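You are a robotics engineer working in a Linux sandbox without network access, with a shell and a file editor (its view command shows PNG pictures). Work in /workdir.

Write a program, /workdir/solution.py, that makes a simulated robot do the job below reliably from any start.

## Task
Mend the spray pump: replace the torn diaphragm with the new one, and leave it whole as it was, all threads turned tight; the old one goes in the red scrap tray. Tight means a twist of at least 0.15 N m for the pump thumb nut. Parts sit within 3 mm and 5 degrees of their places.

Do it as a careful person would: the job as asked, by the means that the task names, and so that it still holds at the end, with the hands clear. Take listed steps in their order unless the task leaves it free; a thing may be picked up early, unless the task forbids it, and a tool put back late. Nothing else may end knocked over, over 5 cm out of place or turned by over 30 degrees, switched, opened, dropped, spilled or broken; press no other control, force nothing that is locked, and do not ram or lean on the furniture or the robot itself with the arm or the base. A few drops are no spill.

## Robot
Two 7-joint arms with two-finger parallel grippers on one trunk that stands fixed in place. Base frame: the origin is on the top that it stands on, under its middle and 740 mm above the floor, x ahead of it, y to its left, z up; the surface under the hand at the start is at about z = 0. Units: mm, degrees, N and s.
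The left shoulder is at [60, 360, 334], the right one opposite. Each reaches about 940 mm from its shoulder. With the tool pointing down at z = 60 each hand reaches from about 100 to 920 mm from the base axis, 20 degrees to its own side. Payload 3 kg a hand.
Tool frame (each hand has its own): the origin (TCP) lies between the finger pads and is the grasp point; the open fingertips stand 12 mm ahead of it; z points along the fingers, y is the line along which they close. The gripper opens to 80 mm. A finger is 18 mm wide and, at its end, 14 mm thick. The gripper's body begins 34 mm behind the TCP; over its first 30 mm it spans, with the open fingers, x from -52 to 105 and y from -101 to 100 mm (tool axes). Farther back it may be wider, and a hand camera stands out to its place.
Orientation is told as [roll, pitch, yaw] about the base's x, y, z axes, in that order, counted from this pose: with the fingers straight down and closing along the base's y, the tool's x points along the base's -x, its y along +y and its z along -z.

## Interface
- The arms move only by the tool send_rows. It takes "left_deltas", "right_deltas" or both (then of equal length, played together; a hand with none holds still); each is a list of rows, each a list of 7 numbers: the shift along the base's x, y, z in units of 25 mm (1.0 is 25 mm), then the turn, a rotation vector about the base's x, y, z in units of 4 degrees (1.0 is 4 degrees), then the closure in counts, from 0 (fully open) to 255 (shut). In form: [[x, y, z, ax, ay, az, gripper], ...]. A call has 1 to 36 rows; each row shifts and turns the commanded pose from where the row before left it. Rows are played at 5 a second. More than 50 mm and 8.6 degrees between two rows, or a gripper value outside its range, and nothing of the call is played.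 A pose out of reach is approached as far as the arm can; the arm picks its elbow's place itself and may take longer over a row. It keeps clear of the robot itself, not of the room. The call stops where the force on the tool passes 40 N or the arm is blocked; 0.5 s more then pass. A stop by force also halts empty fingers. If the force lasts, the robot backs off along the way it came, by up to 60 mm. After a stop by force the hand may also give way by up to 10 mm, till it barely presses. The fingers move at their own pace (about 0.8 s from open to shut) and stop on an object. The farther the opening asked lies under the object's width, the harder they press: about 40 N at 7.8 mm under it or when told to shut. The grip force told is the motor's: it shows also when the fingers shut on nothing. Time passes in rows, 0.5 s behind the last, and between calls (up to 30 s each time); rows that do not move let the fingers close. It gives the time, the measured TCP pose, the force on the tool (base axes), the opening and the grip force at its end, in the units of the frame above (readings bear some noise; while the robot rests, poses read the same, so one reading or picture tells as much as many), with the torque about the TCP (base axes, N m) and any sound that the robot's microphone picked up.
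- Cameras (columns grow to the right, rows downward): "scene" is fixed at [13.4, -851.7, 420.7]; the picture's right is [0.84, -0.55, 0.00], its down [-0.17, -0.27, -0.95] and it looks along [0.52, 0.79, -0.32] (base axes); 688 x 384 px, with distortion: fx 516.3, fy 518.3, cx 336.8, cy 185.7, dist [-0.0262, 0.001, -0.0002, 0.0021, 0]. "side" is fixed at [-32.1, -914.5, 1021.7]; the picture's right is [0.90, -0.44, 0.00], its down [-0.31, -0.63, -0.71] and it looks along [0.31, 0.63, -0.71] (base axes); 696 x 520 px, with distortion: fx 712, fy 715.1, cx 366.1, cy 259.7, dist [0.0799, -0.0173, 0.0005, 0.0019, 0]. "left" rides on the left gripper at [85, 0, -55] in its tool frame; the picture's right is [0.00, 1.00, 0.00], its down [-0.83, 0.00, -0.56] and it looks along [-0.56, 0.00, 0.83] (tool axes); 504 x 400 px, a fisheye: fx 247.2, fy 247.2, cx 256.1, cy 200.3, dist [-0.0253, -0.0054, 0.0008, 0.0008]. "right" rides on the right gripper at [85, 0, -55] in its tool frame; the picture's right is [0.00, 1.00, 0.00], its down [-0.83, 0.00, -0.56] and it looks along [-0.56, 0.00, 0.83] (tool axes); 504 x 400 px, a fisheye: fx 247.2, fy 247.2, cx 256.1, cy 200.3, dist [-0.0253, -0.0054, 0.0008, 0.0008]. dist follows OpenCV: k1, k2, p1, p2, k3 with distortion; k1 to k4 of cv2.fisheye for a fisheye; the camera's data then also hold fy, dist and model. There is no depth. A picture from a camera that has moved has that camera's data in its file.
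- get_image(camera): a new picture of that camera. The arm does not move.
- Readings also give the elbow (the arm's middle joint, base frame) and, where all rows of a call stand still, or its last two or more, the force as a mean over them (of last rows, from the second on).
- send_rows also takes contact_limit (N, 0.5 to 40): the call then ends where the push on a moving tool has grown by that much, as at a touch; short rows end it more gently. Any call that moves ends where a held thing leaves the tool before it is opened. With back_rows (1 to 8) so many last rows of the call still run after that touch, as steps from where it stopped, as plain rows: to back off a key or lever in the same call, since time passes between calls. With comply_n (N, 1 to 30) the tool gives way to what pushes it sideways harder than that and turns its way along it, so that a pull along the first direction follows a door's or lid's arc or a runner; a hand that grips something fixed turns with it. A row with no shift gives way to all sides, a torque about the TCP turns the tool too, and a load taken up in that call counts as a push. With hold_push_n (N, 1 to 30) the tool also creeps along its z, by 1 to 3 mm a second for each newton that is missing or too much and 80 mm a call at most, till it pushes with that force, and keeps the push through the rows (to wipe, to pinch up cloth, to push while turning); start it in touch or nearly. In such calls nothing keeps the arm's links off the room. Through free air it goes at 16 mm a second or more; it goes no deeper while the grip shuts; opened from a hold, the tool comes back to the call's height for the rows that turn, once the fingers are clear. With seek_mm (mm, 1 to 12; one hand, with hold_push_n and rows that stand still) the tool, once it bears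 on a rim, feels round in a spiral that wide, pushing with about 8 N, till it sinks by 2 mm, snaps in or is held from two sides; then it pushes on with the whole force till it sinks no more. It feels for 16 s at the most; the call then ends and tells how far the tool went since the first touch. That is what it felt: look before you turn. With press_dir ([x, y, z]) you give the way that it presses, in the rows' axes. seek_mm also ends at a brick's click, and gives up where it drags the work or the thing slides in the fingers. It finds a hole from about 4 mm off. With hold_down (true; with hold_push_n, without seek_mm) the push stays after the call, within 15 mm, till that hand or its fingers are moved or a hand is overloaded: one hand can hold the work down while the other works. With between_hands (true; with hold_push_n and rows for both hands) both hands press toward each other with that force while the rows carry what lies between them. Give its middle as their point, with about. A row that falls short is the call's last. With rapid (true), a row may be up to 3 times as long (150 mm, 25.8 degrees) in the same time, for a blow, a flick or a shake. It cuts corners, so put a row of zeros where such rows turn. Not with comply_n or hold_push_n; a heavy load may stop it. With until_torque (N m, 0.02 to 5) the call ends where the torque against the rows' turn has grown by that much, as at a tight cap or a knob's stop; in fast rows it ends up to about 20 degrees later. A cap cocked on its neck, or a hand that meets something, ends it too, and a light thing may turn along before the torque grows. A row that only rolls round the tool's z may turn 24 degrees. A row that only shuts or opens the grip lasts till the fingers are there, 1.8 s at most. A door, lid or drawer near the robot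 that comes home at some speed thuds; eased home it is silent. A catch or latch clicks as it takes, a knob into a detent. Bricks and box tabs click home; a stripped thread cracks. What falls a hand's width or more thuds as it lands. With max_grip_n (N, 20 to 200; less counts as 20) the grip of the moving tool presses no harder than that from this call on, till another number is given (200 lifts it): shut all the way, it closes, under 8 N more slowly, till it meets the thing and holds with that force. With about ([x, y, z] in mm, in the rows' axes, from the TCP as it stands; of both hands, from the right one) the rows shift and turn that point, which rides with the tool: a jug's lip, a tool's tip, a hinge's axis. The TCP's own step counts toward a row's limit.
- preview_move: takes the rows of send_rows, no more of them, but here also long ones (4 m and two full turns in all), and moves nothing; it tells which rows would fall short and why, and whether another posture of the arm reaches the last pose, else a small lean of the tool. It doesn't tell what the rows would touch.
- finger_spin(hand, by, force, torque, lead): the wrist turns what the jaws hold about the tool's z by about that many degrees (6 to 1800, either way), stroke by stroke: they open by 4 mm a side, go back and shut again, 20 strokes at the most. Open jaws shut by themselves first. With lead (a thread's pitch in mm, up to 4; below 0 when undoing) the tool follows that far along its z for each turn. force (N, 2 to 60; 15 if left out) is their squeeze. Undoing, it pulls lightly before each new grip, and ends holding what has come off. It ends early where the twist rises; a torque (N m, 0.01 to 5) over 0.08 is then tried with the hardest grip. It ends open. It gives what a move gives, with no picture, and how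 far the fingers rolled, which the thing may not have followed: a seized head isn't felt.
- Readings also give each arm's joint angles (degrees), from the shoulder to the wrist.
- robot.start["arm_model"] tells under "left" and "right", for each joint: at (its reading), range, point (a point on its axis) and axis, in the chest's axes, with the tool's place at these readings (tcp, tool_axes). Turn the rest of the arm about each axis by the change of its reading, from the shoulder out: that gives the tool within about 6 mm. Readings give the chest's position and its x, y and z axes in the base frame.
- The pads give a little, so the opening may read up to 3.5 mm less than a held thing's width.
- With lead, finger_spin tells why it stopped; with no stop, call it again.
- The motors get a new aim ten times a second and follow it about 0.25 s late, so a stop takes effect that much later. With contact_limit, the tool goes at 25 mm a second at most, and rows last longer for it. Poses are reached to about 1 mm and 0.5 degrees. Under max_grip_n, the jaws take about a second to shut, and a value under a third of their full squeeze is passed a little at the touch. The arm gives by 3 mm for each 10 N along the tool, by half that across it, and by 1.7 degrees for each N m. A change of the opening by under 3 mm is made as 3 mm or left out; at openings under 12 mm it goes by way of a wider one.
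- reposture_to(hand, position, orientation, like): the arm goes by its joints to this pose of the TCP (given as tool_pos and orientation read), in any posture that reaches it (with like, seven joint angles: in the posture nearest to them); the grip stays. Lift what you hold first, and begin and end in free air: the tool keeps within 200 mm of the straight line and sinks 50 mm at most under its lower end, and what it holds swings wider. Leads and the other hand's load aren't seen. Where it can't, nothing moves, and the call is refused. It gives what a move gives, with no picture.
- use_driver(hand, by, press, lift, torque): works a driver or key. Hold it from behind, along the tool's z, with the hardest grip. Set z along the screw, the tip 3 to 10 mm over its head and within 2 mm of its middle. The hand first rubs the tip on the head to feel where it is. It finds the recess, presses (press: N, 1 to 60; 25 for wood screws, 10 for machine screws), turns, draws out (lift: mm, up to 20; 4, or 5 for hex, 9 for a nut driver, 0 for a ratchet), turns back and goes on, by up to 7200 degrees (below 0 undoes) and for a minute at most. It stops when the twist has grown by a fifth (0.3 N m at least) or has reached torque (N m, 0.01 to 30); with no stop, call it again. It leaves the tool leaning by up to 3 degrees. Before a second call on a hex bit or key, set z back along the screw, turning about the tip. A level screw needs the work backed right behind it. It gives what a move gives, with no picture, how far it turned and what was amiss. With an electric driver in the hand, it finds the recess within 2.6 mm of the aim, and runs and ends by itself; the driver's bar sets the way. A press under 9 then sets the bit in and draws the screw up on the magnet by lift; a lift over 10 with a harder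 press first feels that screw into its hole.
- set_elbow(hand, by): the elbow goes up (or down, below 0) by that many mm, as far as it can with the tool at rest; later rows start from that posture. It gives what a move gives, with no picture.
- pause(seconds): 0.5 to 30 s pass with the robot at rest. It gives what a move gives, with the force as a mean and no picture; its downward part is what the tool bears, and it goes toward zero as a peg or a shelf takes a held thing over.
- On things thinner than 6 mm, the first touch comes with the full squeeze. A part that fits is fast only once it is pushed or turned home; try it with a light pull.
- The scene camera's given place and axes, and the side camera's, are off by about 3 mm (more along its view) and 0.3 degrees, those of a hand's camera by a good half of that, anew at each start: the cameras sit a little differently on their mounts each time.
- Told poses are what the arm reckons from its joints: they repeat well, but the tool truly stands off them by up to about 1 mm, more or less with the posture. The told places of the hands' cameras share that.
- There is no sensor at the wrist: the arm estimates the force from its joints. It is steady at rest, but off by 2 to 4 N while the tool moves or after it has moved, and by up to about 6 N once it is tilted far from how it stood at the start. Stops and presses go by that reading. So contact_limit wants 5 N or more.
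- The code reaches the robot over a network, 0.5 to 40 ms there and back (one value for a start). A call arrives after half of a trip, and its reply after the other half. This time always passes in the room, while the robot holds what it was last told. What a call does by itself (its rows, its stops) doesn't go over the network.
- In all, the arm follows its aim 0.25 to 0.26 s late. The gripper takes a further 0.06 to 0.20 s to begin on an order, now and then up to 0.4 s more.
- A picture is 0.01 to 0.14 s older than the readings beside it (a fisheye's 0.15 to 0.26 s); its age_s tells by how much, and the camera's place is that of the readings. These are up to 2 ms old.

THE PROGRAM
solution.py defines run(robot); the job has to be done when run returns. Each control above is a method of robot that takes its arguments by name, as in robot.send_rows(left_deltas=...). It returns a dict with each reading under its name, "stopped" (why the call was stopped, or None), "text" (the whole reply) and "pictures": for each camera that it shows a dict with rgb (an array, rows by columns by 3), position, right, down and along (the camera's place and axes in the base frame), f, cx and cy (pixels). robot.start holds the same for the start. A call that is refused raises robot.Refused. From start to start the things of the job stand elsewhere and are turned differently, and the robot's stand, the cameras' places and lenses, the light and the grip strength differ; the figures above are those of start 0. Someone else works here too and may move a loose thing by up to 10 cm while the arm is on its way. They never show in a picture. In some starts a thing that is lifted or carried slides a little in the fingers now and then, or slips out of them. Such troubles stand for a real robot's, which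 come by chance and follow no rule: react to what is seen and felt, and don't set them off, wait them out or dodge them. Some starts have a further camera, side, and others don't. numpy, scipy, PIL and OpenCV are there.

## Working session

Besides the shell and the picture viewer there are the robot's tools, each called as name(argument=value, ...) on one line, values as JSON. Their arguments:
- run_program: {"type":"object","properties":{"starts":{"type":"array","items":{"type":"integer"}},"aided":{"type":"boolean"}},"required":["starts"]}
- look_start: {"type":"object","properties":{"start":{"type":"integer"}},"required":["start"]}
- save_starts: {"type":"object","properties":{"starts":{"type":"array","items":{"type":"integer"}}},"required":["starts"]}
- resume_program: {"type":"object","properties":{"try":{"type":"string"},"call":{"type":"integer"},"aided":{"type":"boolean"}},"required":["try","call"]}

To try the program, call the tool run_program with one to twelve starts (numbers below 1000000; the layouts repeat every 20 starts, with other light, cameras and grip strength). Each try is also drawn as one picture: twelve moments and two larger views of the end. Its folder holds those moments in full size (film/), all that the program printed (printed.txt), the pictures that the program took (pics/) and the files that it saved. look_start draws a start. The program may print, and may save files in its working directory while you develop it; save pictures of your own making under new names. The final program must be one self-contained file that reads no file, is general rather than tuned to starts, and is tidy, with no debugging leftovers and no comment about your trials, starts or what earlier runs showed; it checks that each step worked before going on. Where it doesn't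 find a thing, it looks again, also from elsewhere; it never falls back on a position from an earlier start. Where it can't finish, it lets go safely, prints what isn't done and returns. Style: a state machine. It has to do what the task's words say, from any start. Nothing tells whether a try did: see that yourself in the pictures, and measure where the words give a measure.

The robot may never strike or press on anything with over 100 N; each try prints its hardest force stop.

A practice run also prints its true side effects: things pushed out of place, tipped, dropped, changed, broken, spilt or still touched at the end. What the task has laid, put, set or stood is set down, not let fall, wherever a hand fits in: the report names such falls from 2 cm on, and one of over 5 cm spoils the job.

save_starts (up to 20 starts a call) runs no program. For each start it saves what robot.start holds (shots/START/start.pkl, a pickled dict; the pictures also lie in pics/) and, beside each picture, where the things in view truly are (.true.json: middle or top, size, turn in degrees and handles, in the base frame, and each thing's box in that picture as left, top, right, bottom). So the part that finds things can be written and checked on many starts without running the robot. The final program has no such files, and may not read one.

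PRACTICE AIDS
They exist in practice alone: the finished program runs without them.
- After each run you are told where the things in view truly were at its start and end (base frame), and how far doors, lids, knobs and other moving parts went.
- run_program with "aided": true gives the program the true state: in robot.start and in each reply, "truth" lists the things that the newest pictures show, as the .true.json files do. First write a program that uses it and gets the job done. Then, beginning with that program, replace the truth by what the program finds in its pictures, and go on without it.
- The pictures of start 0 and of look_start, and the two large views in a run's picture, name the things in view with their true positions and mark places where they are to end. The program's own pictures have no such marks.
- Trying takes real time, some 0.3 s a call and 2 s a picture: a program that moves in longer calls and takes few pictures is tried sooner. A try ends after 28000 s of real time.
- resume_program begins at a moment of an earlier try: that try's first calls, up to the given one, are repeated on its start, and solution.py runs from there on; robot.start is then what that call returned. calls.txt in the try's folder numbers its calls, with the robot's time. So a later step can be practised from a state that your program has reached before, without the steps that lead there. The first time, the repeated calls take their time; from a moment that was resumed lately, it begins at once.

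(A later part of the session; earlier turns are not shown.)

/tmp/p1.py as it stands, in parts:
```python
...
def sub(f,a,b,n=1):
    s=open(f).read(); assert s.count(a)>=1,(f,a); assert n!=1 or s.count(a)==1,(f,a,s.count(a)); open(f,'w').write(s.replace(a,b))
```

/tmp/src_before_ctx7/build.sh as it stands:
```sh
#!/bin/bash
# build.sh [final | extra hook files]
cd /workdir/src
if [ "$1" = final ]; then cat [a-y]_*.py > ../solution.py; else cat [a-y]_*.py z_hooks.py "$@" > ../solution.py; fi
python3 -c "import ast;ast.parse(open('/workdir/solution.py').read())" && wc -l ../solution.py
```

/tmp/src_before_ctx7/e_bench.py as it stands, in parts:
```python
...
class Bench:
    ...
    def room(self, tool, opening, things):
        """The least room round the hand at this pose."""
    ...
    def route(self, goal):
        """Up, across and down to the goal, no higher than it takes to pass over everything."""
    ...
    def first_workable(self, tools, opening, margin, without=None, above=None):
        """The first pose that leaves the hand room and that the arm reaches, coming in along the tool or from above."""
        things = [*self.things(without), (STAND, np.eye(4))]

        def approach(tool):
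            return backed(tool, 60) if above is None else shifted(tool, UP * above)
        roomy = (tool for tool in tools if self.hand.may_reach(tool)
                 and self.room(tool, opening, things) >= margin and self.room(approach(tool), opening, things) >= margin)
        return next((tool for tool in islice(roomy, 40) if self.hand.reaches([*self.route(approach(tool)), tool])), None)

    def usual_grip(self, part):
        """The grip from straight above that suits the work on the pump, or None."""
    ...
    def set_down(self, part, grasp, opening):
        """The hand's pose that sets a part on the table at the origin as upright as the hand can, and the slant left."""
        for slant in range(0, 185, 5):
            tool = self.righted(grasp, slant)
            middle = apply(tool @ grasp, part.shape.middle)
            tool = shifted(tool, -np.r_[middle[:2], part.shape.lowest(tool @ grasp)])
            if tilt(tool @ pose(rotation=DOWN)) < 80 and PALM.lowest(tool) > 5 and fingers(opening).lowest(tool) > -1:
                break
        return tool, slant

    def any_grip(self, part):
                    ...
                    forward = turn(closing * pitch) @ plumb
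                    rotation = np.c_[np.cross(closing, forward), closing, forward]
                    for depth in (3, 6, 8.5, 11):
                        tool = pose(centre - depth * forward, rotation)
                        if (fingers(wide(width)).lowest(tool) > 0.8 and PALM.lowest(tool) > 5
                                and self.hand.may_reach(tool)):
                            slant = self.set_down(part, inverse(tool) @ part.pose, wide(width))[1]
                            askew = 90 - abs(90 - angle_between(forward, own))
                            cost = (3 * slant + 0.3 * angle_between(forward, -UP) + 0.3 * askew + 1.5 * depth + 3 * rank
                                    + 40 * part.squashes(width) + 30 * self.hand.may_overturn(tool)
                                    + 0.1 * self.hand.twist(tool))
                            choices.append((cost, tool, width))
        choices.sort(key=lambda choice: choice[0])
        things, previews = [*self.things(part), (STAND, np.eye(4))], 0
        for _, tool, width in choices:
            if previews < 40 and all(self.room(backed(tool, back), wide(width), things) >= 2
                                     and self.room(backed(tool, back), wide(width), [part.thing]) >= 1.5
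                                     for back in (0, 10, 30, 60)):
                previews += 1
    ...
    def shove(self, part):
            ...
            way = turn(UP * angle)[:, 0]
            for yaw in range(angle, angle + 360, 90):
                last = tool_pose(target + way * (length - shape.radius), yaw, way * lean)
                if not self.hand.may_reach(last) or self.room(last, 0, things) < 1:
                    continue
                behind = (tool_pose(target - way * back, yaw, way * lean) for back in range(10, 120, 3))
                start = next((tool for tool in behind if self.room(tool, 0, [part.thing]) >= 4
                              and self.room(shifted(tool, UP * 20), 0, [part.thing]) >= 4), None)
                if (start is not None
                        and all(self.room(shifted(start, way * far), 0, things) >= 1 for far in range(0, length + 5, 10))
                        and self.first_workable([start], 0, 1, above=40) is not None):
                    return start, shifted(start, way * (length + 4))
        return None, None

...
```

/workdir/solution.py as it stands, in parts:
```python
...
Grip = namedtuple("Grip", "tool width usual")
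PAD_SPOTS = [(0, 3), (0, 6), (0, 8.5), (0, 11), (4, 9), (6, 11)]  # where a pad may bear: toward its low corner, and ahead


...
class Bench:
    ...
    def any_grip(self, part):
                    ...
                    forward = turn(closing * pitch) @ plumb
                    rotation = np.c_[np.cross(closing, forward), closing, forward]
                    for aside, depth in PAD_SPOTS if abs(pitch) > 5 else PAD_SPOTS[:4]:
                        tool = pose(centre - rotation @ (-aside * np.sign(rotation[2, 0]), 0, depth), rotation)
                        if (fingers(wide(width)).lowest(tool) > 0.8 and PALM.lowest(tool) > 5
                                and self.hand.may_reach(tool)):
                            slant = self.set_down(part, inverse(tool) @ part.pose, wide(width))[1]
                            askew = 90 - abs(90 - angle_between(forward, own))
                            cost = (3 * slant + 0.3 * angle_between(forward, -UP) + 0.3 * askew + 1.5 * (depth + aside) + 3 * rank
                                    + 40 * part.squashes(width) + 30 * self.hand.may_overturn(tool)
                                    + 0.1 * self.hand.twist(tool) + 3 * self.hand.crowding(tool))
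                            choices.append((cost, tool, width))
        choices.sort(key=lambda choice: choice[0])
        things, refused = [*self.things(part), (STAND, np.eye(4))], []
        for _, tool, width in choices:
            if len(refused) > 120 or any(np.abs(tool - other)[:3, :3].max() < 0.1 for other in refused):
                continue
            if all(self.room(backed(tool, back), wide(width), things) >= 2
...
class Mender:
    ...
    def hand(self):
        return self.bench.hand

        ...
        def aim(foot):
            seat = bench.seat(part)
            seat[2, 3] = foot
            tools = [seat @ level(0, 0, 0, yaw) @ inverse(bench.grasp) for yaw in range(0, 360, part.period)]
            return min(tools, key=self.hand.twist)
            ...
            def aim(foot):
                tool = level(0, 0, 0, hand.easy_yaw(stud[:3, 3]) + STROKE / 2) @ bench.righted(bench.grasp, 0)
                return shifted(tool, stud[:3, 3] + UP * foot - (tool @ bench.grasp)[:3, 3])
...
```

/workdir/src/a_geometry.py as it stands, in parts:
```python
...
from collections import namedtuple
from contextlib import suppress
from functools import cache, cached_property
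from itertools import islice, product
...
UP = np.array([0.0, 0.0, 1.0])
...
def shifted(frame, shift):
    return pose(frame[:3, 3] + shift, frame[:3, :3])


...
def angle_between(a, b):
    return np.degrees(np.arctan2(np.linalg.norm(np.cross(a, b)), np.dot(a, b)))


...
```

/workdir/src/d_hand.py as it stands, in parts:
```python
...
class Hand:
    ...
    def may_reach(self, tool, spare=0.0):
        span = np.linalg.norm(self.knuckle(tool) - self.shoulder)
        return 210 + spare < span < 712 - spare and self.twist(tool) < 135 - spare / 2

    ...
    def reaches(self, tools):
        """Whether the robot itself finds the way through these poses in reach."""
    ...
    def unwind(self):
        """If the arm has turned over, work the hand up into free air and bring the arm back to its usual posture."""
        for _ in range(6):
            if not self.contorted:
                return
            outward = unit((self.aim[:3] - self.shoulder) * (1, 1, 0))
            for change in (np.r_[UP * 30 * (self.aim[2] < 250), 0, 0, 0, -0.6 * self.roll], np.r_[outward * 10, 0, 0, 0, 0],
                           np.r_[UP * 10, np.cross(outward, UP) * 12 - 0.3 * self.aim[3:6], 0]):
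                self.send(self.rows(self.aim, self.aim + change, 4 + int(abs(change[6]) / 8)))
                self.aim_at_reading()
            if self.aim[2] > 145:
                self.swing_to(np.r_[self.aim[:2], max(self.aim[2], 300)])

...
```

View /workdir/v/m.png

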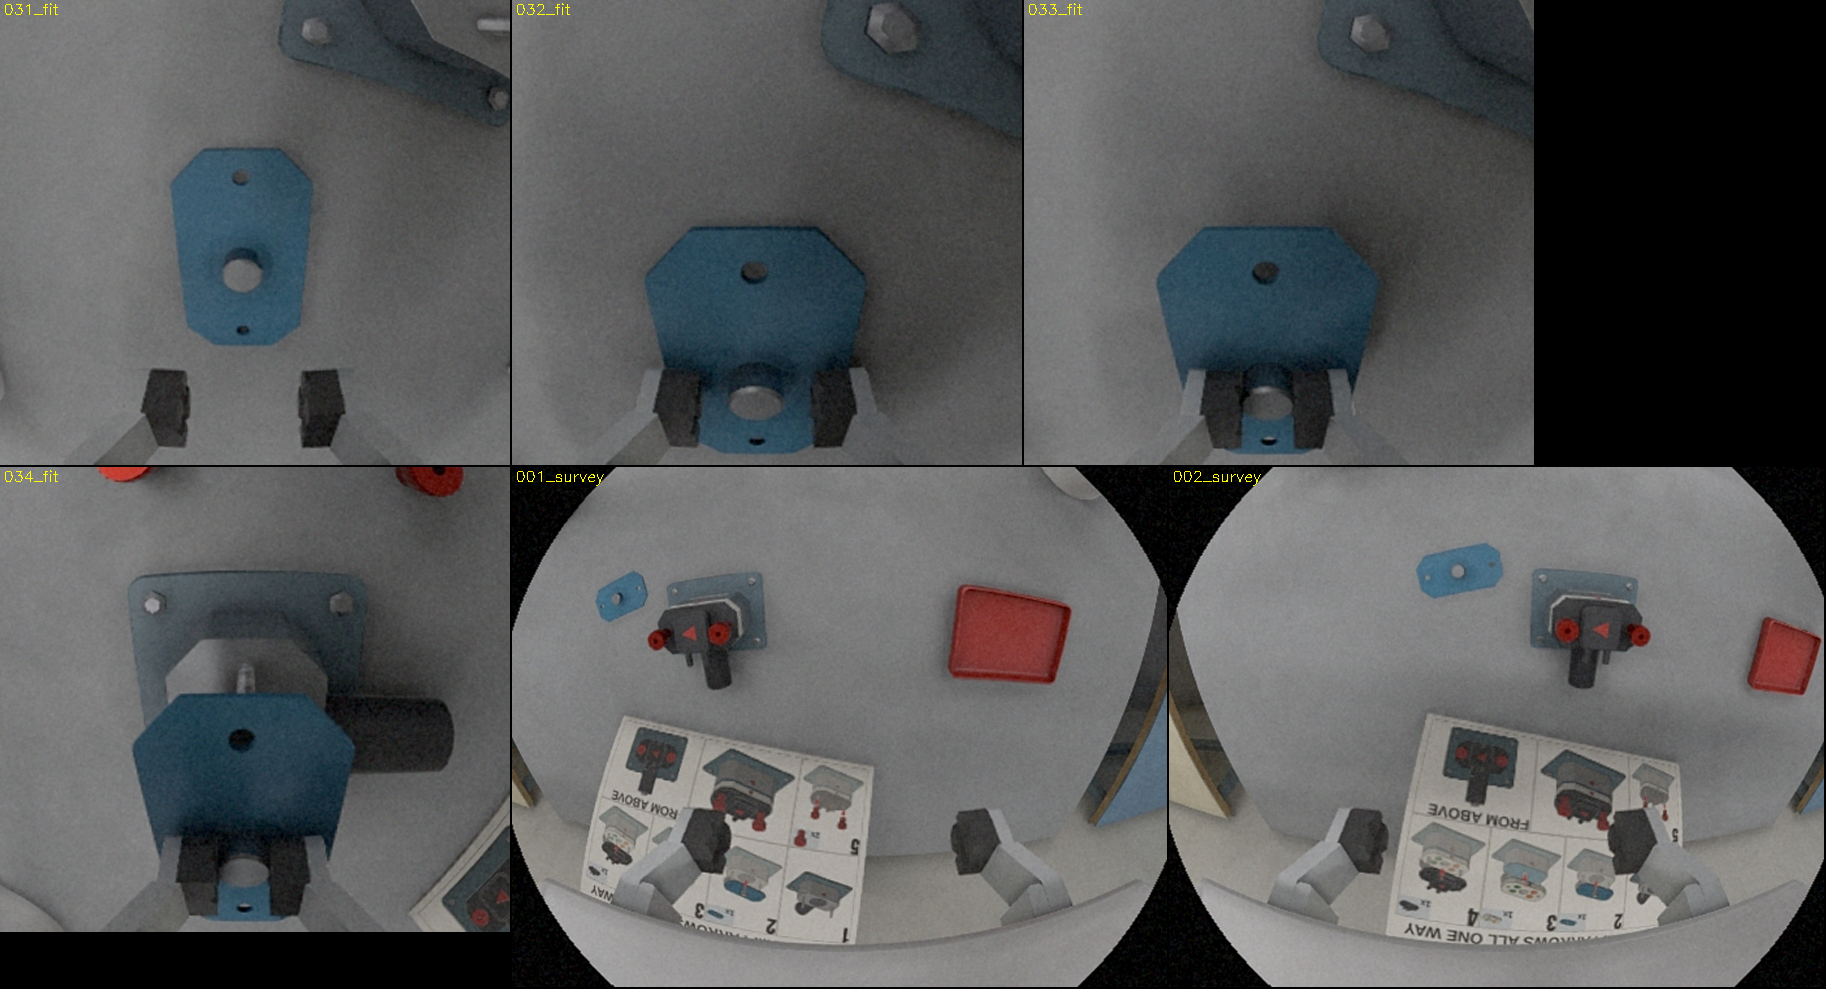

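```bash
cd /workdir/runs; for s in 81 86; do echo "-- $s"; awk '/== tighten/{f=1} f' 047_start$s/log.txt | grep -v "touch\|see_seated" | cut -c1-120 | paste - - | sed 's/  */ /g' | cut -c1-200; done; grep -il "crack" 047_*/printed.txt 047_*/log.txt 047_*/calls.txt
```

```text
-- 81
 593.2 == tighten inlet thumb nut pump 	 623.6 spin (277.0, 'the twist at the wrist rose to the torque asked for')
 623.6 grip 0.0 nuts [-123.0, 7.0]	 629.2 == tighten outlet thumb nut pump 
 654.6 spin (269.0, 'the twist at the wrist rose to the torque asked for')	 654.6 grip 0.0 nuts [-123.0, 100.0]
 660.0 == tighten inlet thumb nut pump 	 676.4 spin (90.0, '')
 676.4 grip 0.1 nuts [-125.0, 100.0]	 694.6 spin (90.0, '')
 694.6 grip 0.1 nuts [-127.0, 100.0]	 713.1 spin (90.0, '')
 713.1 grip 0.1 nuts [-131.0, 100.0]	 730.6 spin (60.0, 'the twist at the wrist rose to the torque asked for')
 730.6 grip 0.0 nuts [-132.0, 100.0]	 734.2 == tighten outlet thumb nut pump 
 750.7 spin (90.0, '')	 750.7 grip 0.0 nuts [-132.0, 97.0]
 764.5 spin (12.0, 'the twist at the wrist rose to the torque asked for')	 764.5 grip 0.1 nuts [-132.0, 95.0]
 768.0 == tighten inlet thumb nut pump 	 783.4 spin (90.0, '')
 783.4 grip 0.0 nuts [-133.0, 95.0]	 801.5 spin (90.0, '')
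 801.5 grip 0.0 nuts [-134.0, 95.0]	 820.1 spin (90.0, '')
 820.1 grip 0.1 nuts [-134.0, 95.0]	 831.5 spin (90.0, '')
 831.5 grip 0.1 nuts [-135.0, 95.0]	 845.8 spin (12.0, 'the twist at the wrist rose to the torque asked for')
 845.8 grip 0.0 nuts [-135.0, 95.0]	 849.3 == inspect 
-- 86
 605.1 == tighten inlet thumb nut pump 	 645.2 spin (393.0, 'the twist at the wrist rose to the torque asked for')
 645.2 grip 0.1 nuts [88.0, 157.0]	 650.0 == tighten outlet thumb nut pump 
 684.7 spin (341.0, 'the twist at the wrist rose to the torque asked for')	 684.7 grip 0.1 nuts [88.0, -170.0]
 689.0 == tighten inlet thumb nut pump 	 705.8 spin (90.0, '')
 705.8 grip 0.1 nuts [86.0, -170.0]	 721.3 spin (22.0, 'the twist at the wrist rose to the torque asked for')
 721.3 grip 0.1 nuts [85.0, -170.0]	 724.8 == tighten outlet thumb nut pump 
 749.1 spin (90.0, '')	 749.1 grip 0.1 nuts [85.0, -172.0]
 767.6 spin (90.0, '')	 767.6 grip 0.0 nuts [85.0, -173.0]
 779.0 spin (90.0, '')	 779.0 grip 0.0 nuts [85.0, -174.0]
 795.8 spin (52.0, 'the twist at the wrist rose to the torque asked for')	 795.8 grip 0.0 nuts [85.0, -175.0]
 799.3 == tighten outlet thumb nut pump 	 830.0 spin (63.0, 'the twist at the wrist rose to the torque asked for')
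 830.0 grip 0.1 nuts [85.0, -179.0]	 833.9 == inspect 
```

```bash
cd /workdir/src; cat > /tmp/e4.py <<'EOF'
exec(open('/tmp/p1.py').read())
sub('a_geometry.py','from contextlib import suppress\n','')
sub('d_hand.py','''            for change in (np.r_[UP * 30 * (self.aim[2] < 250), 0, 0, 0, -0.6 * self.roll], np.r_[outward * 10, 0, 0, 0, 0],
                           np.r_[UP''','''            for change in (np.r_[UP * 30 * (self.aim[2] < 250), 0, 0, 0, -0.6 * self.roll],
                           np.r_[outward * 10, 0, 0, 0, 0],
                           np.r_[UP''')
sub('e_bench.py','''PAD_SPOTS = [(0, 3), (0, 6), (0, 8.5), (0, 11), (4, 9), (6, 11)]  # where a pad may bear: toward its low corner, and ahead
''','''# Where a pad may bear on a part: how far toward the pad's low corner, and how far ahead of the TCP.
PAD_SPOTS = [(0, 3), (0, 6), (0, 8.5), (0, 11), (4, 9), (6, 11)]
''')
sub('e_bench.py','''        roomy = (tool for tool in tools if self.hand.may_reach(tool)
                 and self.room(tool, opening, things) >= margin and self.room(approach(tool), opening, things) >= margin)
        return next((tool for tool in islice(roomy, 40) if self.hand.reaches([*self.route(approach(tool)), tool])), None)
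''','''        roomy = (tool for tool in tools if self.hand.may_reach(tool)
                 and all(self.room(each, opening, things) >= margin for each in (tool, approach(tool))))
        reached = (tool for tool in islice(roomy, 40) if self.hand.reaches([*self.route(approach(tool)), tool]))
        return next(reached, None)
''')
sub('e_bench.py','''"""The hand's pose that sets a part on the table at the origin as upright as the hand can, and the slant left."""''',
 '''"""The hand's pose that sets a part down at the origin as upright as the hand can, and the slant left."""''')
sub('e_bench.py','''                            cost = (3 * slant + 0.3 * angle_between(forward, -UP) + 0.3 * askew + 1.5 * (depth + aside) + 3 * rank
                                    + 40''','''                            cost = (3 * slant + 0.3 * angle_between(forward, -UP) + 0.3 * askew
                                    + 1.5 * (depth + aside) + 3 * rank
                                    + 40''')
sub('e_bench.py','''                if (start is not None
                        and all(self.room(shifted(start, way * far), 0, things) >= 1 for far in range(0, length + 5, 10))
                        and self.first_workable([start], 0, 1, above=40) is not None):
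''','''                if start is None:
                    continue
                if (all(self.room(shifted(start, way * far), 0, things) >= 1 for far in range(0, length + 5, 10))
                        and self.first_workable([start], 0, 1, above=40) is not None):
''')
EOF
python3 /tmp/e4.py; ./build.sh final; cd ..; awk 'length>120{print FNR": "length}' solution.py; grep -n "#" solution.py | grep -v "# ----" | cut -c1-150; cp -r src /tmp/src_final1; md5sum solution.py
```

```text
1870 ../solution.py
921:# Where a pad may bear on a part: how far toward the pad's low corner, and how far ahead of the TCP.
1322:FACET_STEP = 17  # the nut has facets, and the pads slip on its corners: each new try grips elsewhere
1345:            except Exception as trouble:  # a setback, a refused call, or a picture that nothing can be made of
fd777dd25dc46d306a4fd8ff591e913d  solution.py
```

run_program(starts=[100,101,102,103,104,105,106,107,108,109], aided=false)

```text
start 100: the program ran to its end; ended at 727 s after 516 calls; force stops 0; side effects: none; picture: runs/048_start100/film.png
truly, at the start (base frame, mm): new diaphragm middle [237.0, -223.0, 7.0], turned -100.0 degrees; valve plate middle [330.0, -100.0, 51.0], turned -90.0 degrees; pump head middle [337.0, -100.0, 67.0], turned -90.0 degrees; pump thumb nut middle [330.0, -62.0, 76.0], turned -90.0 degrees; pump thumb nut middle [330.0, -138.0, 76.0], turned -90.0 degrees; torn diaphragm middle [330.0, -100.0, 48.0], turned -90.0 degrees; red scrap tray top [350.0, 280.0, 4.0], turned -90.0 degrees; pump leaflet middle [670.0, -202.0, 133.0], turned -87.0 degrees; scrap tray middle [350.0, 280.0, 11.0], turned -90.0 degrees
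truly, at the end (base frame, mm): new diaphragm middle [331.0, -100.0, 48.0], turned -90.0 degrees; valve plate middle [330.0, -101.0, 51.0], turned -90.0 degrees; pump head middle [337.0, -100.0, 67.0], turned -90.0 degrees; pump thumb nut middle [330.0, -62.0, 76.0], turned 99.0 degrees; pump thumb nut middle [330.0, -138.0, 76.0], turned 92.0 degrees; torn diaphragm middle [364.0, 281.0, 11.0], turned -90.0 degrees; red scrap tray top [350.0, 280.0, 4.0], turned -90.0 degrees; pump leaflet middle [670.0, -202.0, 133.0], turned -87.0 degrees
The pump is mended and the torn diaphragm lies in the tray.

start 101: the program ran to its end; ended at 756 s after 533 calls; force stops 0; side effects: none; picture: runs/048_start101/film.png
truly, at the start (base frame, mm): new diaphragm middle [283.0, -249.0, 7.0], turned -80.0 degrees; valve plate middle [330.0, -100.0, 51.0], turned -90.0 degrees; pump head middle [337.0, -100.0, 67.0], turned -90.0 degrees; pump thumb nut middle [330.0, -62.0, 76.0], turned -90.0 degrees; pump thumb nut middle [330.0, -138.0, 76.0], turned -90.0 degrees; torn diaphragm middle [330.0, -100.0, 48.0], turned -90.0 degrees; red scrap tray top [350.0, 280.0, 4.0], turned -90.0 degrees; pump leaflet middle [615.0, -119.0, 133.0], turned -103.0 degrees; scrap tray middle [350.0, 280.0, 11.0], turned -90.0 degrees
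truly, at the end (base frame, mm): new diaphragm middle [330.0, -100.0, 48.0], turned -90.0 degrees; valve plate middle [330.0, -101.0, 51.0], turned -90.0 degrees; pump head middle [336.0, -100.0, 67.0], turned -90.0 degrees; pump thumb nut middle [330.0, -62.0, 76.0], turned 96.0 degrees; pump thumb nut middle [330.0, -138.0, 76.0], turned 96.0 degrees; torn diaphragm middle [365.0, 262.0, 11.0], turned -90.0 degrees; red scrap tray top [350.0, 280.0, 4.0], turned -90.0 degrees; pump leaflet middle [615.0, -119.0, 133.0], turned -103.0 degrees
The pump is mended and the torn diaphragm lies in the tray.

start 102: the program ran to its end; ended at 753 s after 517 calls; force stops 0; side effects: none; picture: runs/048_start102/film.png
truly, at the start (base frame, mm): new diaphragm middle [213.0, -217.0, 7.0], turned 85.0 degrees; valve plate middle [330.0, 0.0, 51.0], turned -90.0 degrees; pump head middle [337.0, 0.0, 67.0], turned -90.0 degrees; pump thumb nut middle [330.0, 38.0, 76.0], turned -90.0 degrees; pump thumb nut middle [330.0, -38.0, 76.0], turned -90.0 degrees; torn diaphragm middle [330.0, 0.0, 48.0], turned -90.0 degrees; red scrap tray top [350.0, 380.0, 4.0], turned -90.0 degrees; pump leaflet middle [697.0, 55.0, 133.0], turned -86.0 degrees; scrap tray middle [350.0, 380.0, 11.0], turned -90.0 degrees
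truly, at the end (base frame, mm): new diaphragm middle [330.0, 0.0, 48.0], turned 90.0 degrees; valve plate middle [330.0, -1.0, 51.0], turned -90.0 degrees; pump head middle [337.0, 0.0, 67.0], turned -90.0 degrees; pump thumb nut middle [330.0, 38.0, 76.0], turned 91.0 degrees; pump thumb nut middle [330.0, -38.0, 76.0], turned 100.0 degrees; torn diaphragm middle [364.0, 380.0, 11.0], turned -90.0 degrees; red scrap tray top [350.0, 380.0, 4.0], turned -90.0 degrees; pump leaflet middle [697.0, 55.0, 133.0], turned -86.0 degrees
The pump is mended and the torn diaphragm lies in the tray.

start 103: the program ran to its end; ended at 783 s after 586 calls; force stops 0; side effects: none; picture: runs/048_start103/film.png
truly, at the start (base frame, mm): new diaphragm middle [250.0, -388.0, 7.0], turned 64.0 degrees; valve plate middle [230.0, -150.0, 51.0], turned -90.0 degrees; pump head middle [237.0, -150.0, 67.0], turned -90.0 degrees; pump thumb nut middle [230.0, -112.0, 76.0], turned -90.0 degrees; pump thumb nut middle [230.0, -188.0, 76.0], turned -90.0 degrees; torn diaphragm middle [230.0, -150.0, 48.0], turned -90.0 degrees; red scrap tray top [250.0, 230.0, 4.0], turned -90.0 degrees; pump leaflet middle [477.0, -38.0, 133.0], turned -95.0 degrees
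truly, at the end (base frame, mm): new diaphragm middle [230.0, -151.0, 48.0], turned 90.0 degrees; valve plate middle [230.0, -151.0, 51.0], turned -90.0 degrees; pump head middle [236.0, -151.0, 67.0], turned -90.0 degrees; pump thumb nut middle [230.0, -112.0, 76.0], turned 87.0 degrees; pump thumb nut middle [230.0, -188.0, 76.0], turned 98.0 degrees; torn diaphragm middle [264.0, 212.0, 11.0], turned -90.0 degrees; red scrap tray top [251.0, 228.0, 4.0], turned -90.0 degrees; pump leaflet middle [477.0, -38.0, 133.0], turned -95.0 degrees
The pump is mended and the torn diaphragm lies in the tray.

start 104: the program ran to its end; ended at 783 s after 538 calls; force stops 0; side effects: none; picture: runs/048_start104/film.png
truly, at the start (base frame, mm): new diaphragm middle [317.0, -338.0, 7.0], turned 128.0 degrees; valve plate middle [280.0, -150.0, 51.0], turned -90.0 degrees; pump head middle [286.0, -150.0, 67.0], turned -90.0 degrees; pump thumb nut middle [280.0, -112.0, 76.0], turned -90.0 degrees; pump thumb nut middle [280.0, -188.0, 76.0], turned -90.0 degrees; torn diaphragm middle [280.0, -150.0, 48.0], turned -90.0 degrees; red scrap tray top [300.0, 230.0, 4.0], turned -90.0 degrees; pump leaflet middle [535.0, -223.0, 133.0], turned -88.0 degrees; scrap tray middle [300.0, 230.0, 11.0], turned -90.0 degrees
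truly, at the end (base frame, mm): new diaphragm middle [281.0, -150.0, 48.0], turned 90.0 degrees; valve plate middle [280.0, -151.0, 51.0], turned -90.0 degrees; pump head middle [287.0, -151.0, 67.0], turned -90.0 degrees; pump thumb nut middle [280.0, -112.0, 76.0], turned 101.0 degrees; pump thumb nut middle [280.0, -188.0, 76.0], turned 93.0 degrees; torn diaphragm middle [315.0, 212.0, 11.0], turned -90.0 degrees; red scrap tray top [300.0, 229.0, 4.0], turned -90.0 degrees; pump leaflet middle [535.0, -223.0, 133.0], turned -88.0 degrees
The pump is mended and the torn diaphragm lies in the tray.

start 105: the program ran to its end; ended at 1099 s after 759 calls; force stops 0; side effects: none; picture: runs/048_start105/film.png
truly, at the start (base frame, mm): new diaphragm middle [264.0, -322.0, 7.0], turned -71.0 degrees; valve plate middle [330.0, -100.0, 51.0], turned -90.0 degrees; pump head middle [337.0, -100.0, 67.0], turned -90.0 degrees; pump thumb nut middle [330.0, -62.0, 76.0], turned -90.0 degrees; pump thumb nut middle [330.0, -138.0, 76.0], turned -90.0 degrees; torn diaphragm middle [330.0, -100.0, 48.0], turned -90.0 degrees; red scrap tray top [350.0, 280.0, 4.0], turned -90.0 degrees; pump leaflet middle [609.0, -45.0, 133.0], turned -92.0 degrees; scrap tray middle [350.0, 280.0, 11.0], turned -90.0 degrees
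truly, at the end (base frame, mm): new diaphragm middle [331.0, -100.0, 48.0], turned -90.0 degrees; valve plate middle [331.0, -100.0, 51.0], turned -90.0 degrees; pump head middle [337.0, -100.0, 67.0], turned -90.0 degrees; pump thumb nut middle [330.0, -62.0, 76.0], turned -99.0 degrees; pump thumb nut middle [330.0, -138.0, 76.0], turned 173.0 degrees; torn diaphragm middle [364.0, 262.0, 11.0], turned -90.0 degrees; red scrap tray top [350.0, 279.0, 4.0], turned -90.0 degrees; pump leaflet middle [609.0, -45.0, 133.0], turned -92.0 degrees
screw_on, inlet thumb nut: it is not where it was
set_aside, inlet thumb nut: there was no way to take hold of it
set_aside, inlet thumb nut: there was no way to take hold of it
The pump is mended and the torn diaphragm lies in the tray.

start 106: the program ran to its end; ended at 793 s after 517 calls; force stops 0; side effects: none; picture: runs/048_start106/film.png
truly, at the start (base frame, mm): new diaphragm middle [282.0, -297.0, 7.0], turned 52.0 degrees; valve plate middle [330.0, -100.0, 51.0], turned -90.0 degrees; pump head middle [336.0, -100.0, 67.0], turned -90.0 degrees; pump thumb nut middle [330.0, -62.0, 76.0], turned -90.0 degrees; pump thumb nut middle [330.0, -138.0, 76.0], turned -90.0 degrees; torn diaphragm middle [330.0, -100.0, 48.0], turned -90.0 degrees; red scrap tray top [350.0, 280.0, 4.0], turned -90.0 degrees; pump leaflet middle [569.0, -177.0, 133.0], turned -100.0 degrees; scrap tray middle [350.0, 280.0, 11.0], turned -90.0 degrees
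truly, at the end (base frame, mm): new diaphragm middle [330.0, -101.0, 48.0], turned 90.0 degrees; valve plate middle [330.0, -101.0, 51.0], turned -90.0 degrees; pump head middle [336.0, -101.0, 67.0], turned -90.0 degrees; pump thumb nut middle [330.0, -62.0, 76.0], turned 97.0 degrees; pump thumb nut middle [330.0, -138.0, 76.0], turned -120.0 degrees; torn diaphragm middle [364.0, 262.0, 11.0], turned -90.0 degrees; red scrap tray top [350.0, 280.0, 4.0], turned -90.0 degrees; pump leaflet middle [569.0, -177.0, 133.0], turned -100.0 degrees
The pump is mended and the torn diaphragm lies in the tray.

start 107: the program ran to its end; ended at 872 s after 543 calls; force stops 0; side effects: none; picture: runs/048_start107/film.png
truly, at the start (base frame, mm): new diaphragm middle [295.0, -321.0, 7.0], turned 141.0 degrees; valve plate middle [230.0, -100.0, 51.0], turned -90.0 degrees; pump head middle [236.0, -100.0, 67.0], turned -90.0 degrees; pump thumb nut middle [230.0, -62.0, 76.0], turned -90.0 degrees; pump thumb nut middle [230.0, -138.0, 76.0], turned -90.0 degrees; torn diaphragm middle [230.0, -100.0, 48.0], turned -90.0 degrees; red scrap tray top [250.0, 280.0, 4.0], turned -90.0 degrees; pump leaflet middle [543.0, 3.0, 133.0], turned -92.0 degrees
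truly, at the end (base frame, mm): new diaphragm middle [230.0, -100.0, 48.0], turned 90.0 degrees; valve plate middle [230.0, -101.0, 51.0], turned -90.0 degrees; pump head middle [236.0, -100.0, 67.0], turned -90.0 degrees; pump thumb nut middle [230.0, -62.0, 76.0], turned 86.0 degrees; pump thumb nut middle [230.0, -138.0, 76.0], turned -17.0 degrees; torn diaphragm middle [267.0, 261.0, 11.0], turned -89.0 degrees; red scrap tray top [255.0, 278.0, 4.0], turned -90.0 degrees; pump leaflet middle [543.0, 3.0, 133.0], turned -92.0 degrees
set_aside, valve plate: it slipped out of the fingers
The pump is mended and the torn diaphragm lies in the tray.

start 108: the program ran to its end; ended at 782 s after 571 calls; force stops 0; side effects: none; picture: runs/048_start108/film.png
truly, at the start (base frame, mm): new diaphragm middle [246.0, -440.0, 7.0], turned -169.0 degrees; valve plate middle [330.0, -200.0, 51.0], turned -90.0 degrees; pump head middle [337.0, -200.0, 67.0], turned -90.0 degrees; pump thumb nut middle [330.0, -162.0, 76.0], turned -90.0 degrees; pump thumb nut middle [330.0, -238.0, 76.0], turned -90.0 degrees; torn diaphragm middle [330.0, -200.0, 48.0], turned -90.0 degrees; red scrap tray top [350.0, 180.0, 4.0], turned -90.0 degrees; pump leaflet middle [545.0, -218.0, 133.0], turned -98.0 degrees; scrap tray middle [350.0, 180.0, 11.0], turned -90.0 degrees
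truly, at the end (base frame, mm): new diaphragm middle [331.0, -201.0, 48.0], turned 90.0 degrees; valve plate middle [330.0, -201.0, 51.0], turned -90.0 degrees; pump head middle [336.0, -201.0, 67.0], turned -90.0 degrees; pump thumb nut middle [330.0, -162.0, 76.0], turned 108.0 degrees; pump thumb nut middle [330.0, -238.0, 76.0], turned 95.0 degrees; torn diaphragm middle [351.0, 180.0, 11.0], turned -90.0 degrees; red scrap tray top [350.0, 180.0, 4.0], turned -90.0 degrees; pump leaflet middle [545.0, -218.0, 133.0], turned -98.0 degrees
The pump is mended and the torn diaphragm lies in the tray.

start 109: the program ran to its end; ended at 862 s after 573 calls; force stops 0; side effects: none; picture: runs/048_start109/film.png
truly, at the start (base frame, mm): new diaphragm middle [253.0, -253.0, 7.0], turned 64.0 degrees; valve plate middle [230.0, -100.0, 51.0], turned -90.0 degrees; pump head middle [237.0, -100.0, 67.0], turned -90.0 degrees; pump thumb nut middle [230.0, -62.0, 76.0], turned -90.0 degrees; pump thumb nut middle [230.0, -138.0, 76.0], turned -90.0 degrees; torn diaphragm middle [230.0, -100.0, 48.0], turned -90.0 degrees; red scrap tray top [250.0, 280.0, 4.0], turned -90.0 degrees; pump leaflet middle [559.0, 17.0, 133.0], turned -88.0 degrees
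truly, at the end (base frame, mm): new diaphragm middle [230.0, -100.0, 48.0], turned 90.0 degrees; valve plate middle [230.0, -100.0, 51.0], turned -90.0 degrees; pump head middle [236.0, -101.0, 67.0], turned -90.0 degrees; pump thumb nut middle [230.0, -62.0, 76.0], turned 83.0 degrees; pump thumb nut middle [230.0, -138.0, 76.0], turned 119.0 degrees; torn diaphragm middle [264.0, 279.0, 11.0], turned -89.0 degrees; red scrap tray top [251.0, 279.0, 4.0], turned -90.0 degrees; pump leaflet middle [559.0, 17.0, 133.0], turned -88.0 degrees
fit, pump head: it slipped out of the fingers
The pump is mended and the torn diaphragm lies in the tray.
```

View /workdir/runs/048_start105/film.png

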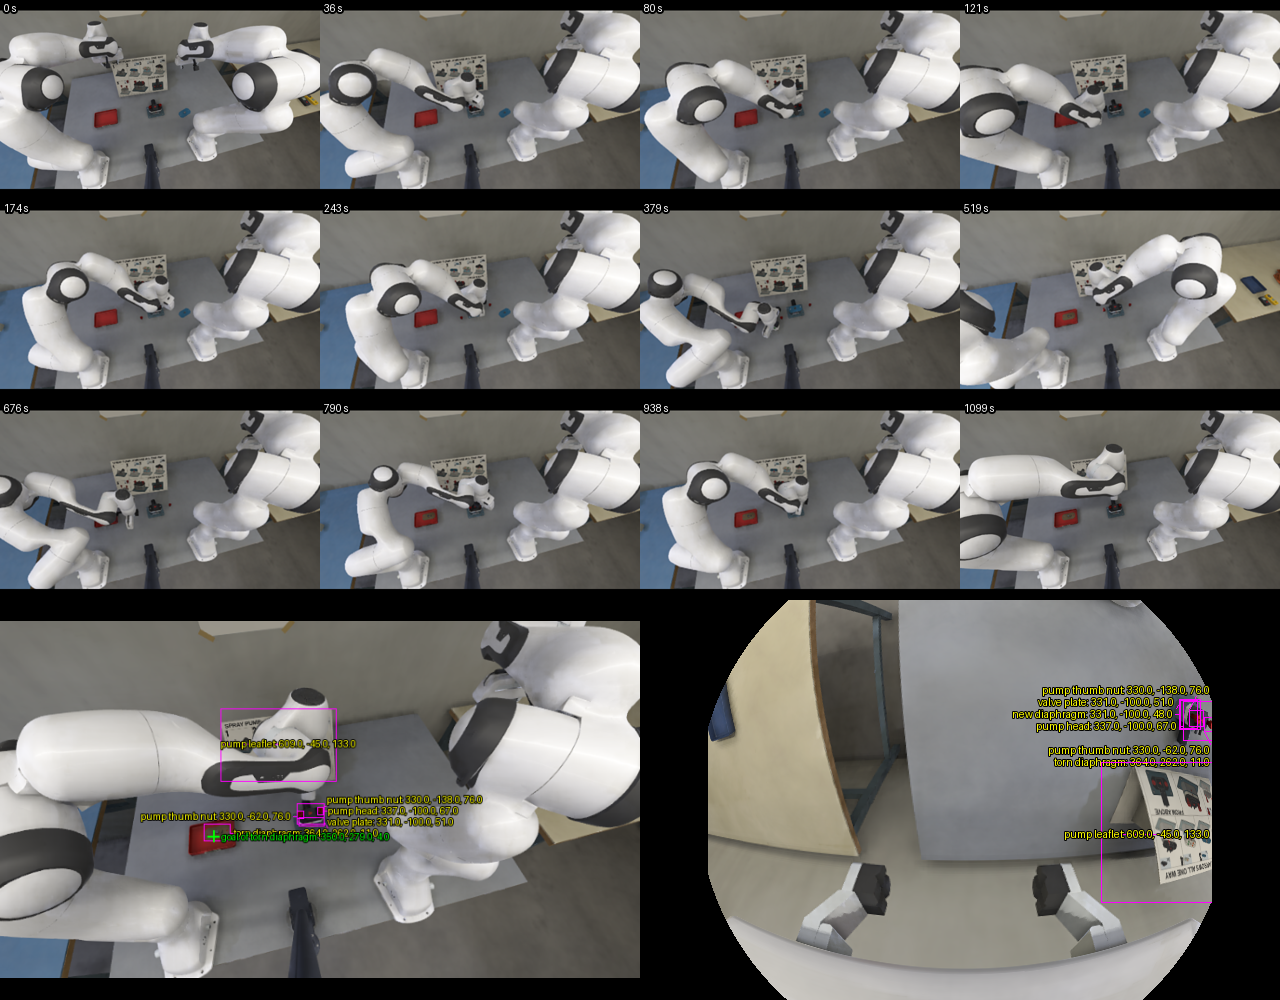

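run_program(starts=[110,111,112,113,114,115,116,117,118,119], aided=false)

```text
start 110: the program ran to its end; ended at 850 s after 575 calls; force stops 0; side effects: none; picture: runs/049_start110/film.png
truly, at the start (base frame, mm): new diaphragm middle [261.0, -253.0, 7.0], turned 69.0 degrees; valve plate middle [330.0, -100.0, 51.0], turned -90.0 degrees; pump head middle [337.0, -100.0, 67.0], turned -90.0 degrees; pump thumb nut middle [330.0, -62.0, 76.0], turned -90.0 degrees; pump thumb nut middle [330.0, -138.0, 76.0], turned -90.0 degrees; torn diaphragm middle [330.0, -100.0, 48.0], turned -90.0 degrees; red scrap tray top [350.0, 280.0, 4.0], turned -90.0 degrees; pump leaflet middle [646.0, -200.0, 133.0], turned -97.0 degrees
truly, at the end (base frame, mm): new diaphragm middle [330.0, -101.0, 48.0], turned 90.0 degrees; valve plate middle [330.0, -100.0, 51.0], turned -90.0 degrees; pump head middle [337.0, -100.0, 67.0], turned -90.0 degrees; pump thumb nut middle [330.0, -62.0, 76.0], turned -9.0 degrees; pump thumb nut middle [330.0, -138.0, 76.0], turned -21.0 degrees; torn diaphragm middle [364.0, 280.0, 11.0], turned -95.0 degrees; red scrap tray top [350.0, 280.0, 4.0], turned -90.0 degrees; pump leaflet middle [646.0, -200.0, 133.0], turned -97.0 degrees
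fit, valve plate: the fingers met something on the way in
The pump is mended and the torn diaphragm lies in the tray.

start 111: the program ran to its end; ended at 899 s after 547 calls; force stops 0; side effects: none; picture: runs/049_start111/film.png
truly, at the start (base frame, mm): new diaphragm middle [314.0, -284.0, 7.0], turned 157.0 degrees; valve plate middle [230.0, -150.0, 51.0], turned -90.0 degrees; pump head middle [237.0, -150.0, 67.0], turned -90.0 degrees; pump thumb nut middle [230.0, -112.0, 76.0], turned -90.0 degrees; pump thumb nut middle [230.0, -188.0, 76.0], turned -90.0 degrees; torn diaphragm middle [230.0, -150.0, 48.0], turned -90.0 degrees; red scrap tray top [250.0, 230.0, 4.0], turned -90.0 degrees; pump leaflet middle [572.0, -144.0, 133.0], turned -91.0 degrees
truly, at the end (base frame, mm): new diaphragm middle [230.0, -150.0, 48.0], turned 90.0 degrees; valve plate middle [230.0, -150.0, 51.0], turned -90.0 degrees; pump head middle [236.0, -151.0, 67.0], turned -90.0 degrees; pump thumb nut middle [230.0, -112.0, 76.0], turned -23.0 degrees; pump thumb nut middle [230.0, -188.0, 76.0], turned -8.0 degrees; torn diaphragm middle [264.0, 212.0, 11.0], turned -90.0 degrees; red scrap tray top [251.0, 229.0, 4.0], turned -90.0 degrees; pump leaflet middle [572.0, -144.0, 133.0], turned -91.0 degrees
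The pump is mended and the torn diaphragm lies in the tray.

start 112: the program ran to its end; ended at 807 s after 568 calls; force stops 0; side effects: none; picture: runs/049_start112/film.png
truly, at the start (base frame, mm): new diaphragm middle [205.0, -279.0, 7.0], turned -120.0 degrees; valve plate middle [230.0, -100.0, 51.0], turned -90.0 degrees; pump head middle [236.0, -100.0, 67.0], turned -90.0 degrees; pump thumb nut middle [230.0, -62.0, 76.0], turned -90.0 degrees; pump thumb nut middle [230.0, -138.0, 76.0], turned -90.0 degrees; torn diaphragm middle [230.0, -100.0, 48.0], turned -90.0 degrees; red scrap tray top [250.0, 280.0, 4.0], turned -90.0 degrees; pump leaflet middle [550.0, -34.0, 133.0], turned -99.0 degrees
truly, at the end (base frame, mm): new diaphragm middle [230.0, -101.0, 48.0], turned 90.0 degrees; valve plate middle [230.0, -101.0, 51.0], turned -90.0 degrees; pump head middle [237.0, -101.0, 67.0], turned -90.0 degrees; pump thumb nut middle [230.0, -62.0, 76.0], turned 86.0 degrees; pump thumb nut middle [230.0, -138.0, 76.0], turned 4.0 degrees; torn diaphragm middle [263.0, 279.0, 11.0], turned -89.0 degrees; red scrap tray top [251.0, 279.0, 4.0], turned -90.0 degrees; pump leaflet middle [550.0, -34.0, 133.0], turned -99.0 degrees
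The pump is mended and the torn diaphragm lies in the tray.

start 113: the program ran to its end; ended at 952 s after 670 calls; force stops 0; side effects: none; picture: runs/049_start113/film.png
truly, at the start (base frame, mm): new diaphragm middle [165.0, -236.0, 7.0], turned -114.0 degrees; valve plate middle [280.0, -150.0, 51.0], turned -90.0 degrees; pump head middle [287.0, -150.0, 67.0], turned -90.0 degrees; pump thumb nut middle [280.0, -112.0, 76.0], turned -90.0 degrees; pump thumb nut middle [280.0, -188.0, 76.0], turned -90.0 degrees; torn diaphragm middle [280.0, -150.0, 48.0], turned -90.0 degrees; red scrap tray top [300.0, 230.0, 4.0], turned -90.0 degrees; pump leaflet middle [579.0, -274.0, 133.0], turned -71.0 degrees
truly, at the end (base frame, mm): new diaphragm middle [280.0, -151.0, 48.0], turned 90.0 degrees; valve plate middle [280.0, -151.0, 51.0], turned -90.0 degrees; pump head middle [286.0, -151.0, 67.0], turned -90.0 degrees; pump thumb nut middle [280.0, -112.0, 76.0], turned 117.0 degrees; pump thumb nut middle [280.0, -188.0, 76.0], turned 70.0 degrees; torn diaphragm middle [315.0, 212.0, 11.0], turned -89.0 degrees; red scrap tray top [301.0, 229.0, 4.0], turned -90.0 degrees; pump leaflet middle [579.0, -274.0, 133.0], turned -71.0 degrees
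set_aside, valve plate: it slipped out of the fingers
fit, valve plate: it is not where it was
fit, pump head: it slipped out of the fingers
The pump is mended and the torn diaphragm lies in the tray.

start 114: the program ran to its end; ended at 794 s after 525 calls; force stops 0; side effects: none; picture: runs/049_start114/film.png
truly, at the start (base frame, mm): new diaphragm middle [273.0, -246.0, 7.0], turned -92.0 degrees; valve plate middle [230.0, -100.0, 51.0], turned -90.0 degrees; pump head middle [237.0, -100.0, 67.0], turned -90.0 degrees; pump thumb nut middle [230.0, -62.0, 76.0], turned -90.0 degrees; pump thumb nut middle [230.0, -138.0, 76.0], turned -90.0 degrees; torn diaphragm middle [230.0, -100.0, 48.0], turned -90.0 degrees; red scrap tray top [250.0, 280.0, 4.0], turned -90.0 degrees; pump leaflet middle [481.0, 0.0, 133.0], turned -101.0 degrees
truly, at the end (base frame, mm): new diaphragm middle [230.0, -101.0, 48.0], turned -90.0 degrees; valve plate middle [230.0, -101.0, 51.0], turned -90.0 degrees; pump head middle [237.0, -101.0, 67.0], turned -90.0 degrees; pump thumb nut middle [230.0, -62.0, 76.0], turned 89.0 degrees; pump thumb nut middle [230.0, -138.0, 76.0], turned 78.0 degrees; torn diaphragm middle [264.0, 278.0, 11.0], turned -90.0 degrees; red scrap tray top [251.0, 279.0, 4.0], turned -90.0 degrees; pump leaflet middle [481.0, 0.0, 133.0], turned -101.0 degrees
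The pump is mended and the torn diaphragm lies in the tray.

start 115: the program ran to its end; ended at 752 s after 515 calls; force stops 0; side effects: none; picture: runs/049_start115/film.png
truly, at the start (base frame, mm): new diaphragm middle [346.0, -269.0, 7.0], turned -128.0 degrees; valve plate middle [230.0, -100.0, 51.0], turned -90.0 degrees; pump head middle [237.0, -100.0, 67.0], turned -90.0 degrees; pump thumb nut middle [230.0, -62.0, 76.0], turned -90.0 degrees; pump thumb nut middle [230.0, -138.0, 76.0], turned -90.0 degrees; torn diaphragm middle [230.0, -100.0, 48.0], turned -90.0 degrees; red scrap tray top [250.0, 280.0, 4.0], turned -90.0 degrees; pump leaflet middle [539.0, -100.0, 133.0], turned -82.0 degrees
truly, at the end (base frame, mm): new diaphragm middle [230.0, -100.0, 48.0], turned -90.0 degrees; valve plate middle [230.0, -100.0, 51.0], turned -90.0 degrees; pump head middle [237.0, -101.0, 67.0], turned -90.0 degrees; pump thumb nut middle [230.0, -62.0, 76.0], turned 110.0 degrees; pump thumb nut middle [230.0, -138.0, 76.0], turned 93.0 degrees; torn diaphragm middle [263.0, 279.0, 11.0], turned -87.0 degrees; red scrap tray top [252.0, 280.0, 4.0], turned -90.0 degrees; pump leaflet middle [539.0, -100.0, 133.0], turned -82.0 degrees
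The pump is mended and the torn diaphragm lies in the tray.

start 116: the program ran to its end; ended at 729 s after 503 calls; force stops 0; side effects: none; picture: runs/049_start116/film.png
truly, at the start (base frame, mm): new diaphragm middle [402.0, -250.0, 7.0], turned -148.0 degrees; valve plate middle [280.0, -150.0, 51.0], turned -90.0 degrees; pump head middle [286.0, -150.0, 67.0], turned -90.0 degrees; pump thumb nut middle [280.0, -112.0, 76.0], turned -90.0 degrees; pump thumb nut middle [280.0, -188.0, 76.0], turned -90.0 degrees; torn diaphragm middle [280.0, -150.0, 48.0], turned -90.0 degrees; red scrap tray top [300.0, 230.0, 4.0], turned -90.0 degrees; pump leaflet middle [588.0, -193.0, 133.0], turned -92.0 degrees
truly, at the end (base frame, mm): new diaphragm middle [280.0, -150.0, 48.0], turned -90.0 degrees; valve plate middle [280.0, -150.0, 51.0], turned -90.0 degrees; pump head middle [287.0, -150.0, 67.0], turned -90.0 degrees; pump thumb nut middle [280.0, -112.0, 76.0], turned 97.0 degrees; pump thumb nut middle [280.0, -188.0, 76.0], turned 70.0 degrees; torn diaphragm middle [315.0, 212.0, 11.0], turned -90.0 degrees; red scrap tray top [301.0, 229.0, 4.0], turned -90.0 degrees; pump leaflet middle [588.0, -193.0, 133.0], turned -92.0 degrees
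The pump is mended and the torn diaphragm lies in the tray.

start 117: the program ran to its end; ended at 802 s after 541 calls; force stops 0; side effects: none; picture: runs/049_start117/film.png
truly, at the start (base frame, mm): new diaphragm middle [288.0, -358.0, 7.0], turned 44.0 degrees; valve plate middle [330.0, -200.0, 51.0], turned -90.0 degrees; pump head middle [337.0, -200.0, 67.0], turned -90.0 degrees; pump thumb nut middle [330.0, -162.0, 76.0], turned -90.0 degrees; pump thumb nut middle [330.0, -238.0, 76.0], turned -90.0 degrees; torn diaphragm middle [330.0, -200.0, 48.0], turned -90.0 degrees; red scrap tray top [350.0, 180.0, 4.0], turned -90.0 degrees; pump leaflet middle [639.0, -113.0, 133.0], turned -90.0 degrees
truly, at the end (base frame, mm): new diaphragm middle [330.0, -200.0, 48.0], turned 90.0 degrees; valve plate middle [330.0, -200.0, 51.0], turned -90.0 degrees; pump head middle [337.0, -200.0, 67.0], turned -90.0 degrees; pump thumb nut middle [330.0, -162.0, 76.0], turned 104.0 degrees; pump thumb nut middle [330.0, -238.0, 76.0], turned 87.0 degrees; torn diaphragm middle [350.0, 180.0, 11.0], turned -90.0 degrees; red scrap tray top [350.0, 180.0, 4.0], turned -90.0 degrees; pump leaflet middle [639.0, -113.0, 133.0], turned -90.0 degrees
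The pump is mended and the torn diaphragm lies in the tray.

start 118: the program ran to its end; ended at 784 s after 529 calls; force stops 0; side effects: none; picture: runs/049_start118/film.png
truly, at the start (base frame, mm): new diaphragm middle [294.0, -244.0, 7.0], turned -70.0 degrees; valve plate middle [230.0, -100.0, 51.0], turned -90.0 degrees; pump head middle [237.0, -100.0, 67.0], turned -90.0 degrees; pump thumb nut middle [230.0, -62.0, 76.0], turned -90.0 degrees; pump thumb nut middle [230.0, -138.0, 76.0], turned -90.0 degrees; torn diaphragm middle [230.0, -100.0, 48.0], turned -90.0 degrees; red scrap tray top [250.0, 280.0, 4.0], turned -90.0 degrees; pump leaflet middle [560.0, -155.0, 133.0], turned -75.0 degrees
truly, at the end (base frame, mm): new diaphragm middle [231.0, -100.0, 48.0], turned -90.0 degrees; valve plate middle [230.0, -101.0, 51.0], turned -90.0 degrees; pump head middle [237.0, -101.0, 67.0], turned -90.0 degrees; pump thumb nut middle [230.0, -62.0, 76.0], turned 93.0 degrees; pump thumb nut middle [230.0, -138.0, 76.0], turned 90.0 degrees; torn diaphragm middle [263.0, 279.0, 11.0], turned -89.0 degrees; red scrap tray top [251.0, 279.0, 4.0], turned -90.0 degrees; pump leaflet middle [560.0, -155.0, 133.0], turned -75.0 degrees
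The pump is mended and the torn diaphragm lies in the tray.

start 119: the program ran to its end; ended at 893 s after 584 calls; force stops 0; side effects: none; picture: runs/049_start119/film.png
truly, at the start (base frame, mm): new diaphragm middle [430.0, -296.0, 7.0], turned -152.0 degrees; valve plate middle [280.0, -50.0, 51.0], turned -90.0 degrees; pump head middle [286.0, -50.0, 67.0], turned -90.0 degrees; pump thumb nut middle [280.0, -12.0, 76.0], turned -90.0 degrees; pump thumb nut middle [280.0, -88.0, 76.0], turned -90.0 degrees; torn diaphragm middle [280.0, -50.0, 48.0], turned -90.0 degrees; red scrap tray top [300.0, 330.0, 4.0], turned -90.0 degrees; pump leaflet middle [656.0, -10.0, 133.0], turned -91.0 degrees
truly, at the end (base frame, mm): new diaphragm middle [280.0, -51.0, 48.0], turned -90.0 degrees; valve plate middle [281.0, -51.0, 51.0], turned -90.0 degrees; pump head middle [287.0, -50.0, 67.0], turned -90.0 degrees; pump thumb nut middle [280.0, -12.0, 76.0], turned 52.0 degrees; pump thumb nut middle [280.0, -88.0, 76.0], turned -145.0 degrees; torn diaphragm middle [314.0, 329.0, 11.0], turned -90.0 degrees; red scrap tray top [301.0, 329.0, 4.0], turned -90.0 degrees; pump leaflet middle [656.0, -10.0, 133.0], turned -91.0 degrees
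unscrew, outlet thumb nut: it slipped out of the fingers
set_aside, pump head: it slipped out of the fingers
fit, valve plate: it slipped out of the fingers
The pump is mended and the torn diaphragm lies in the tray.
```

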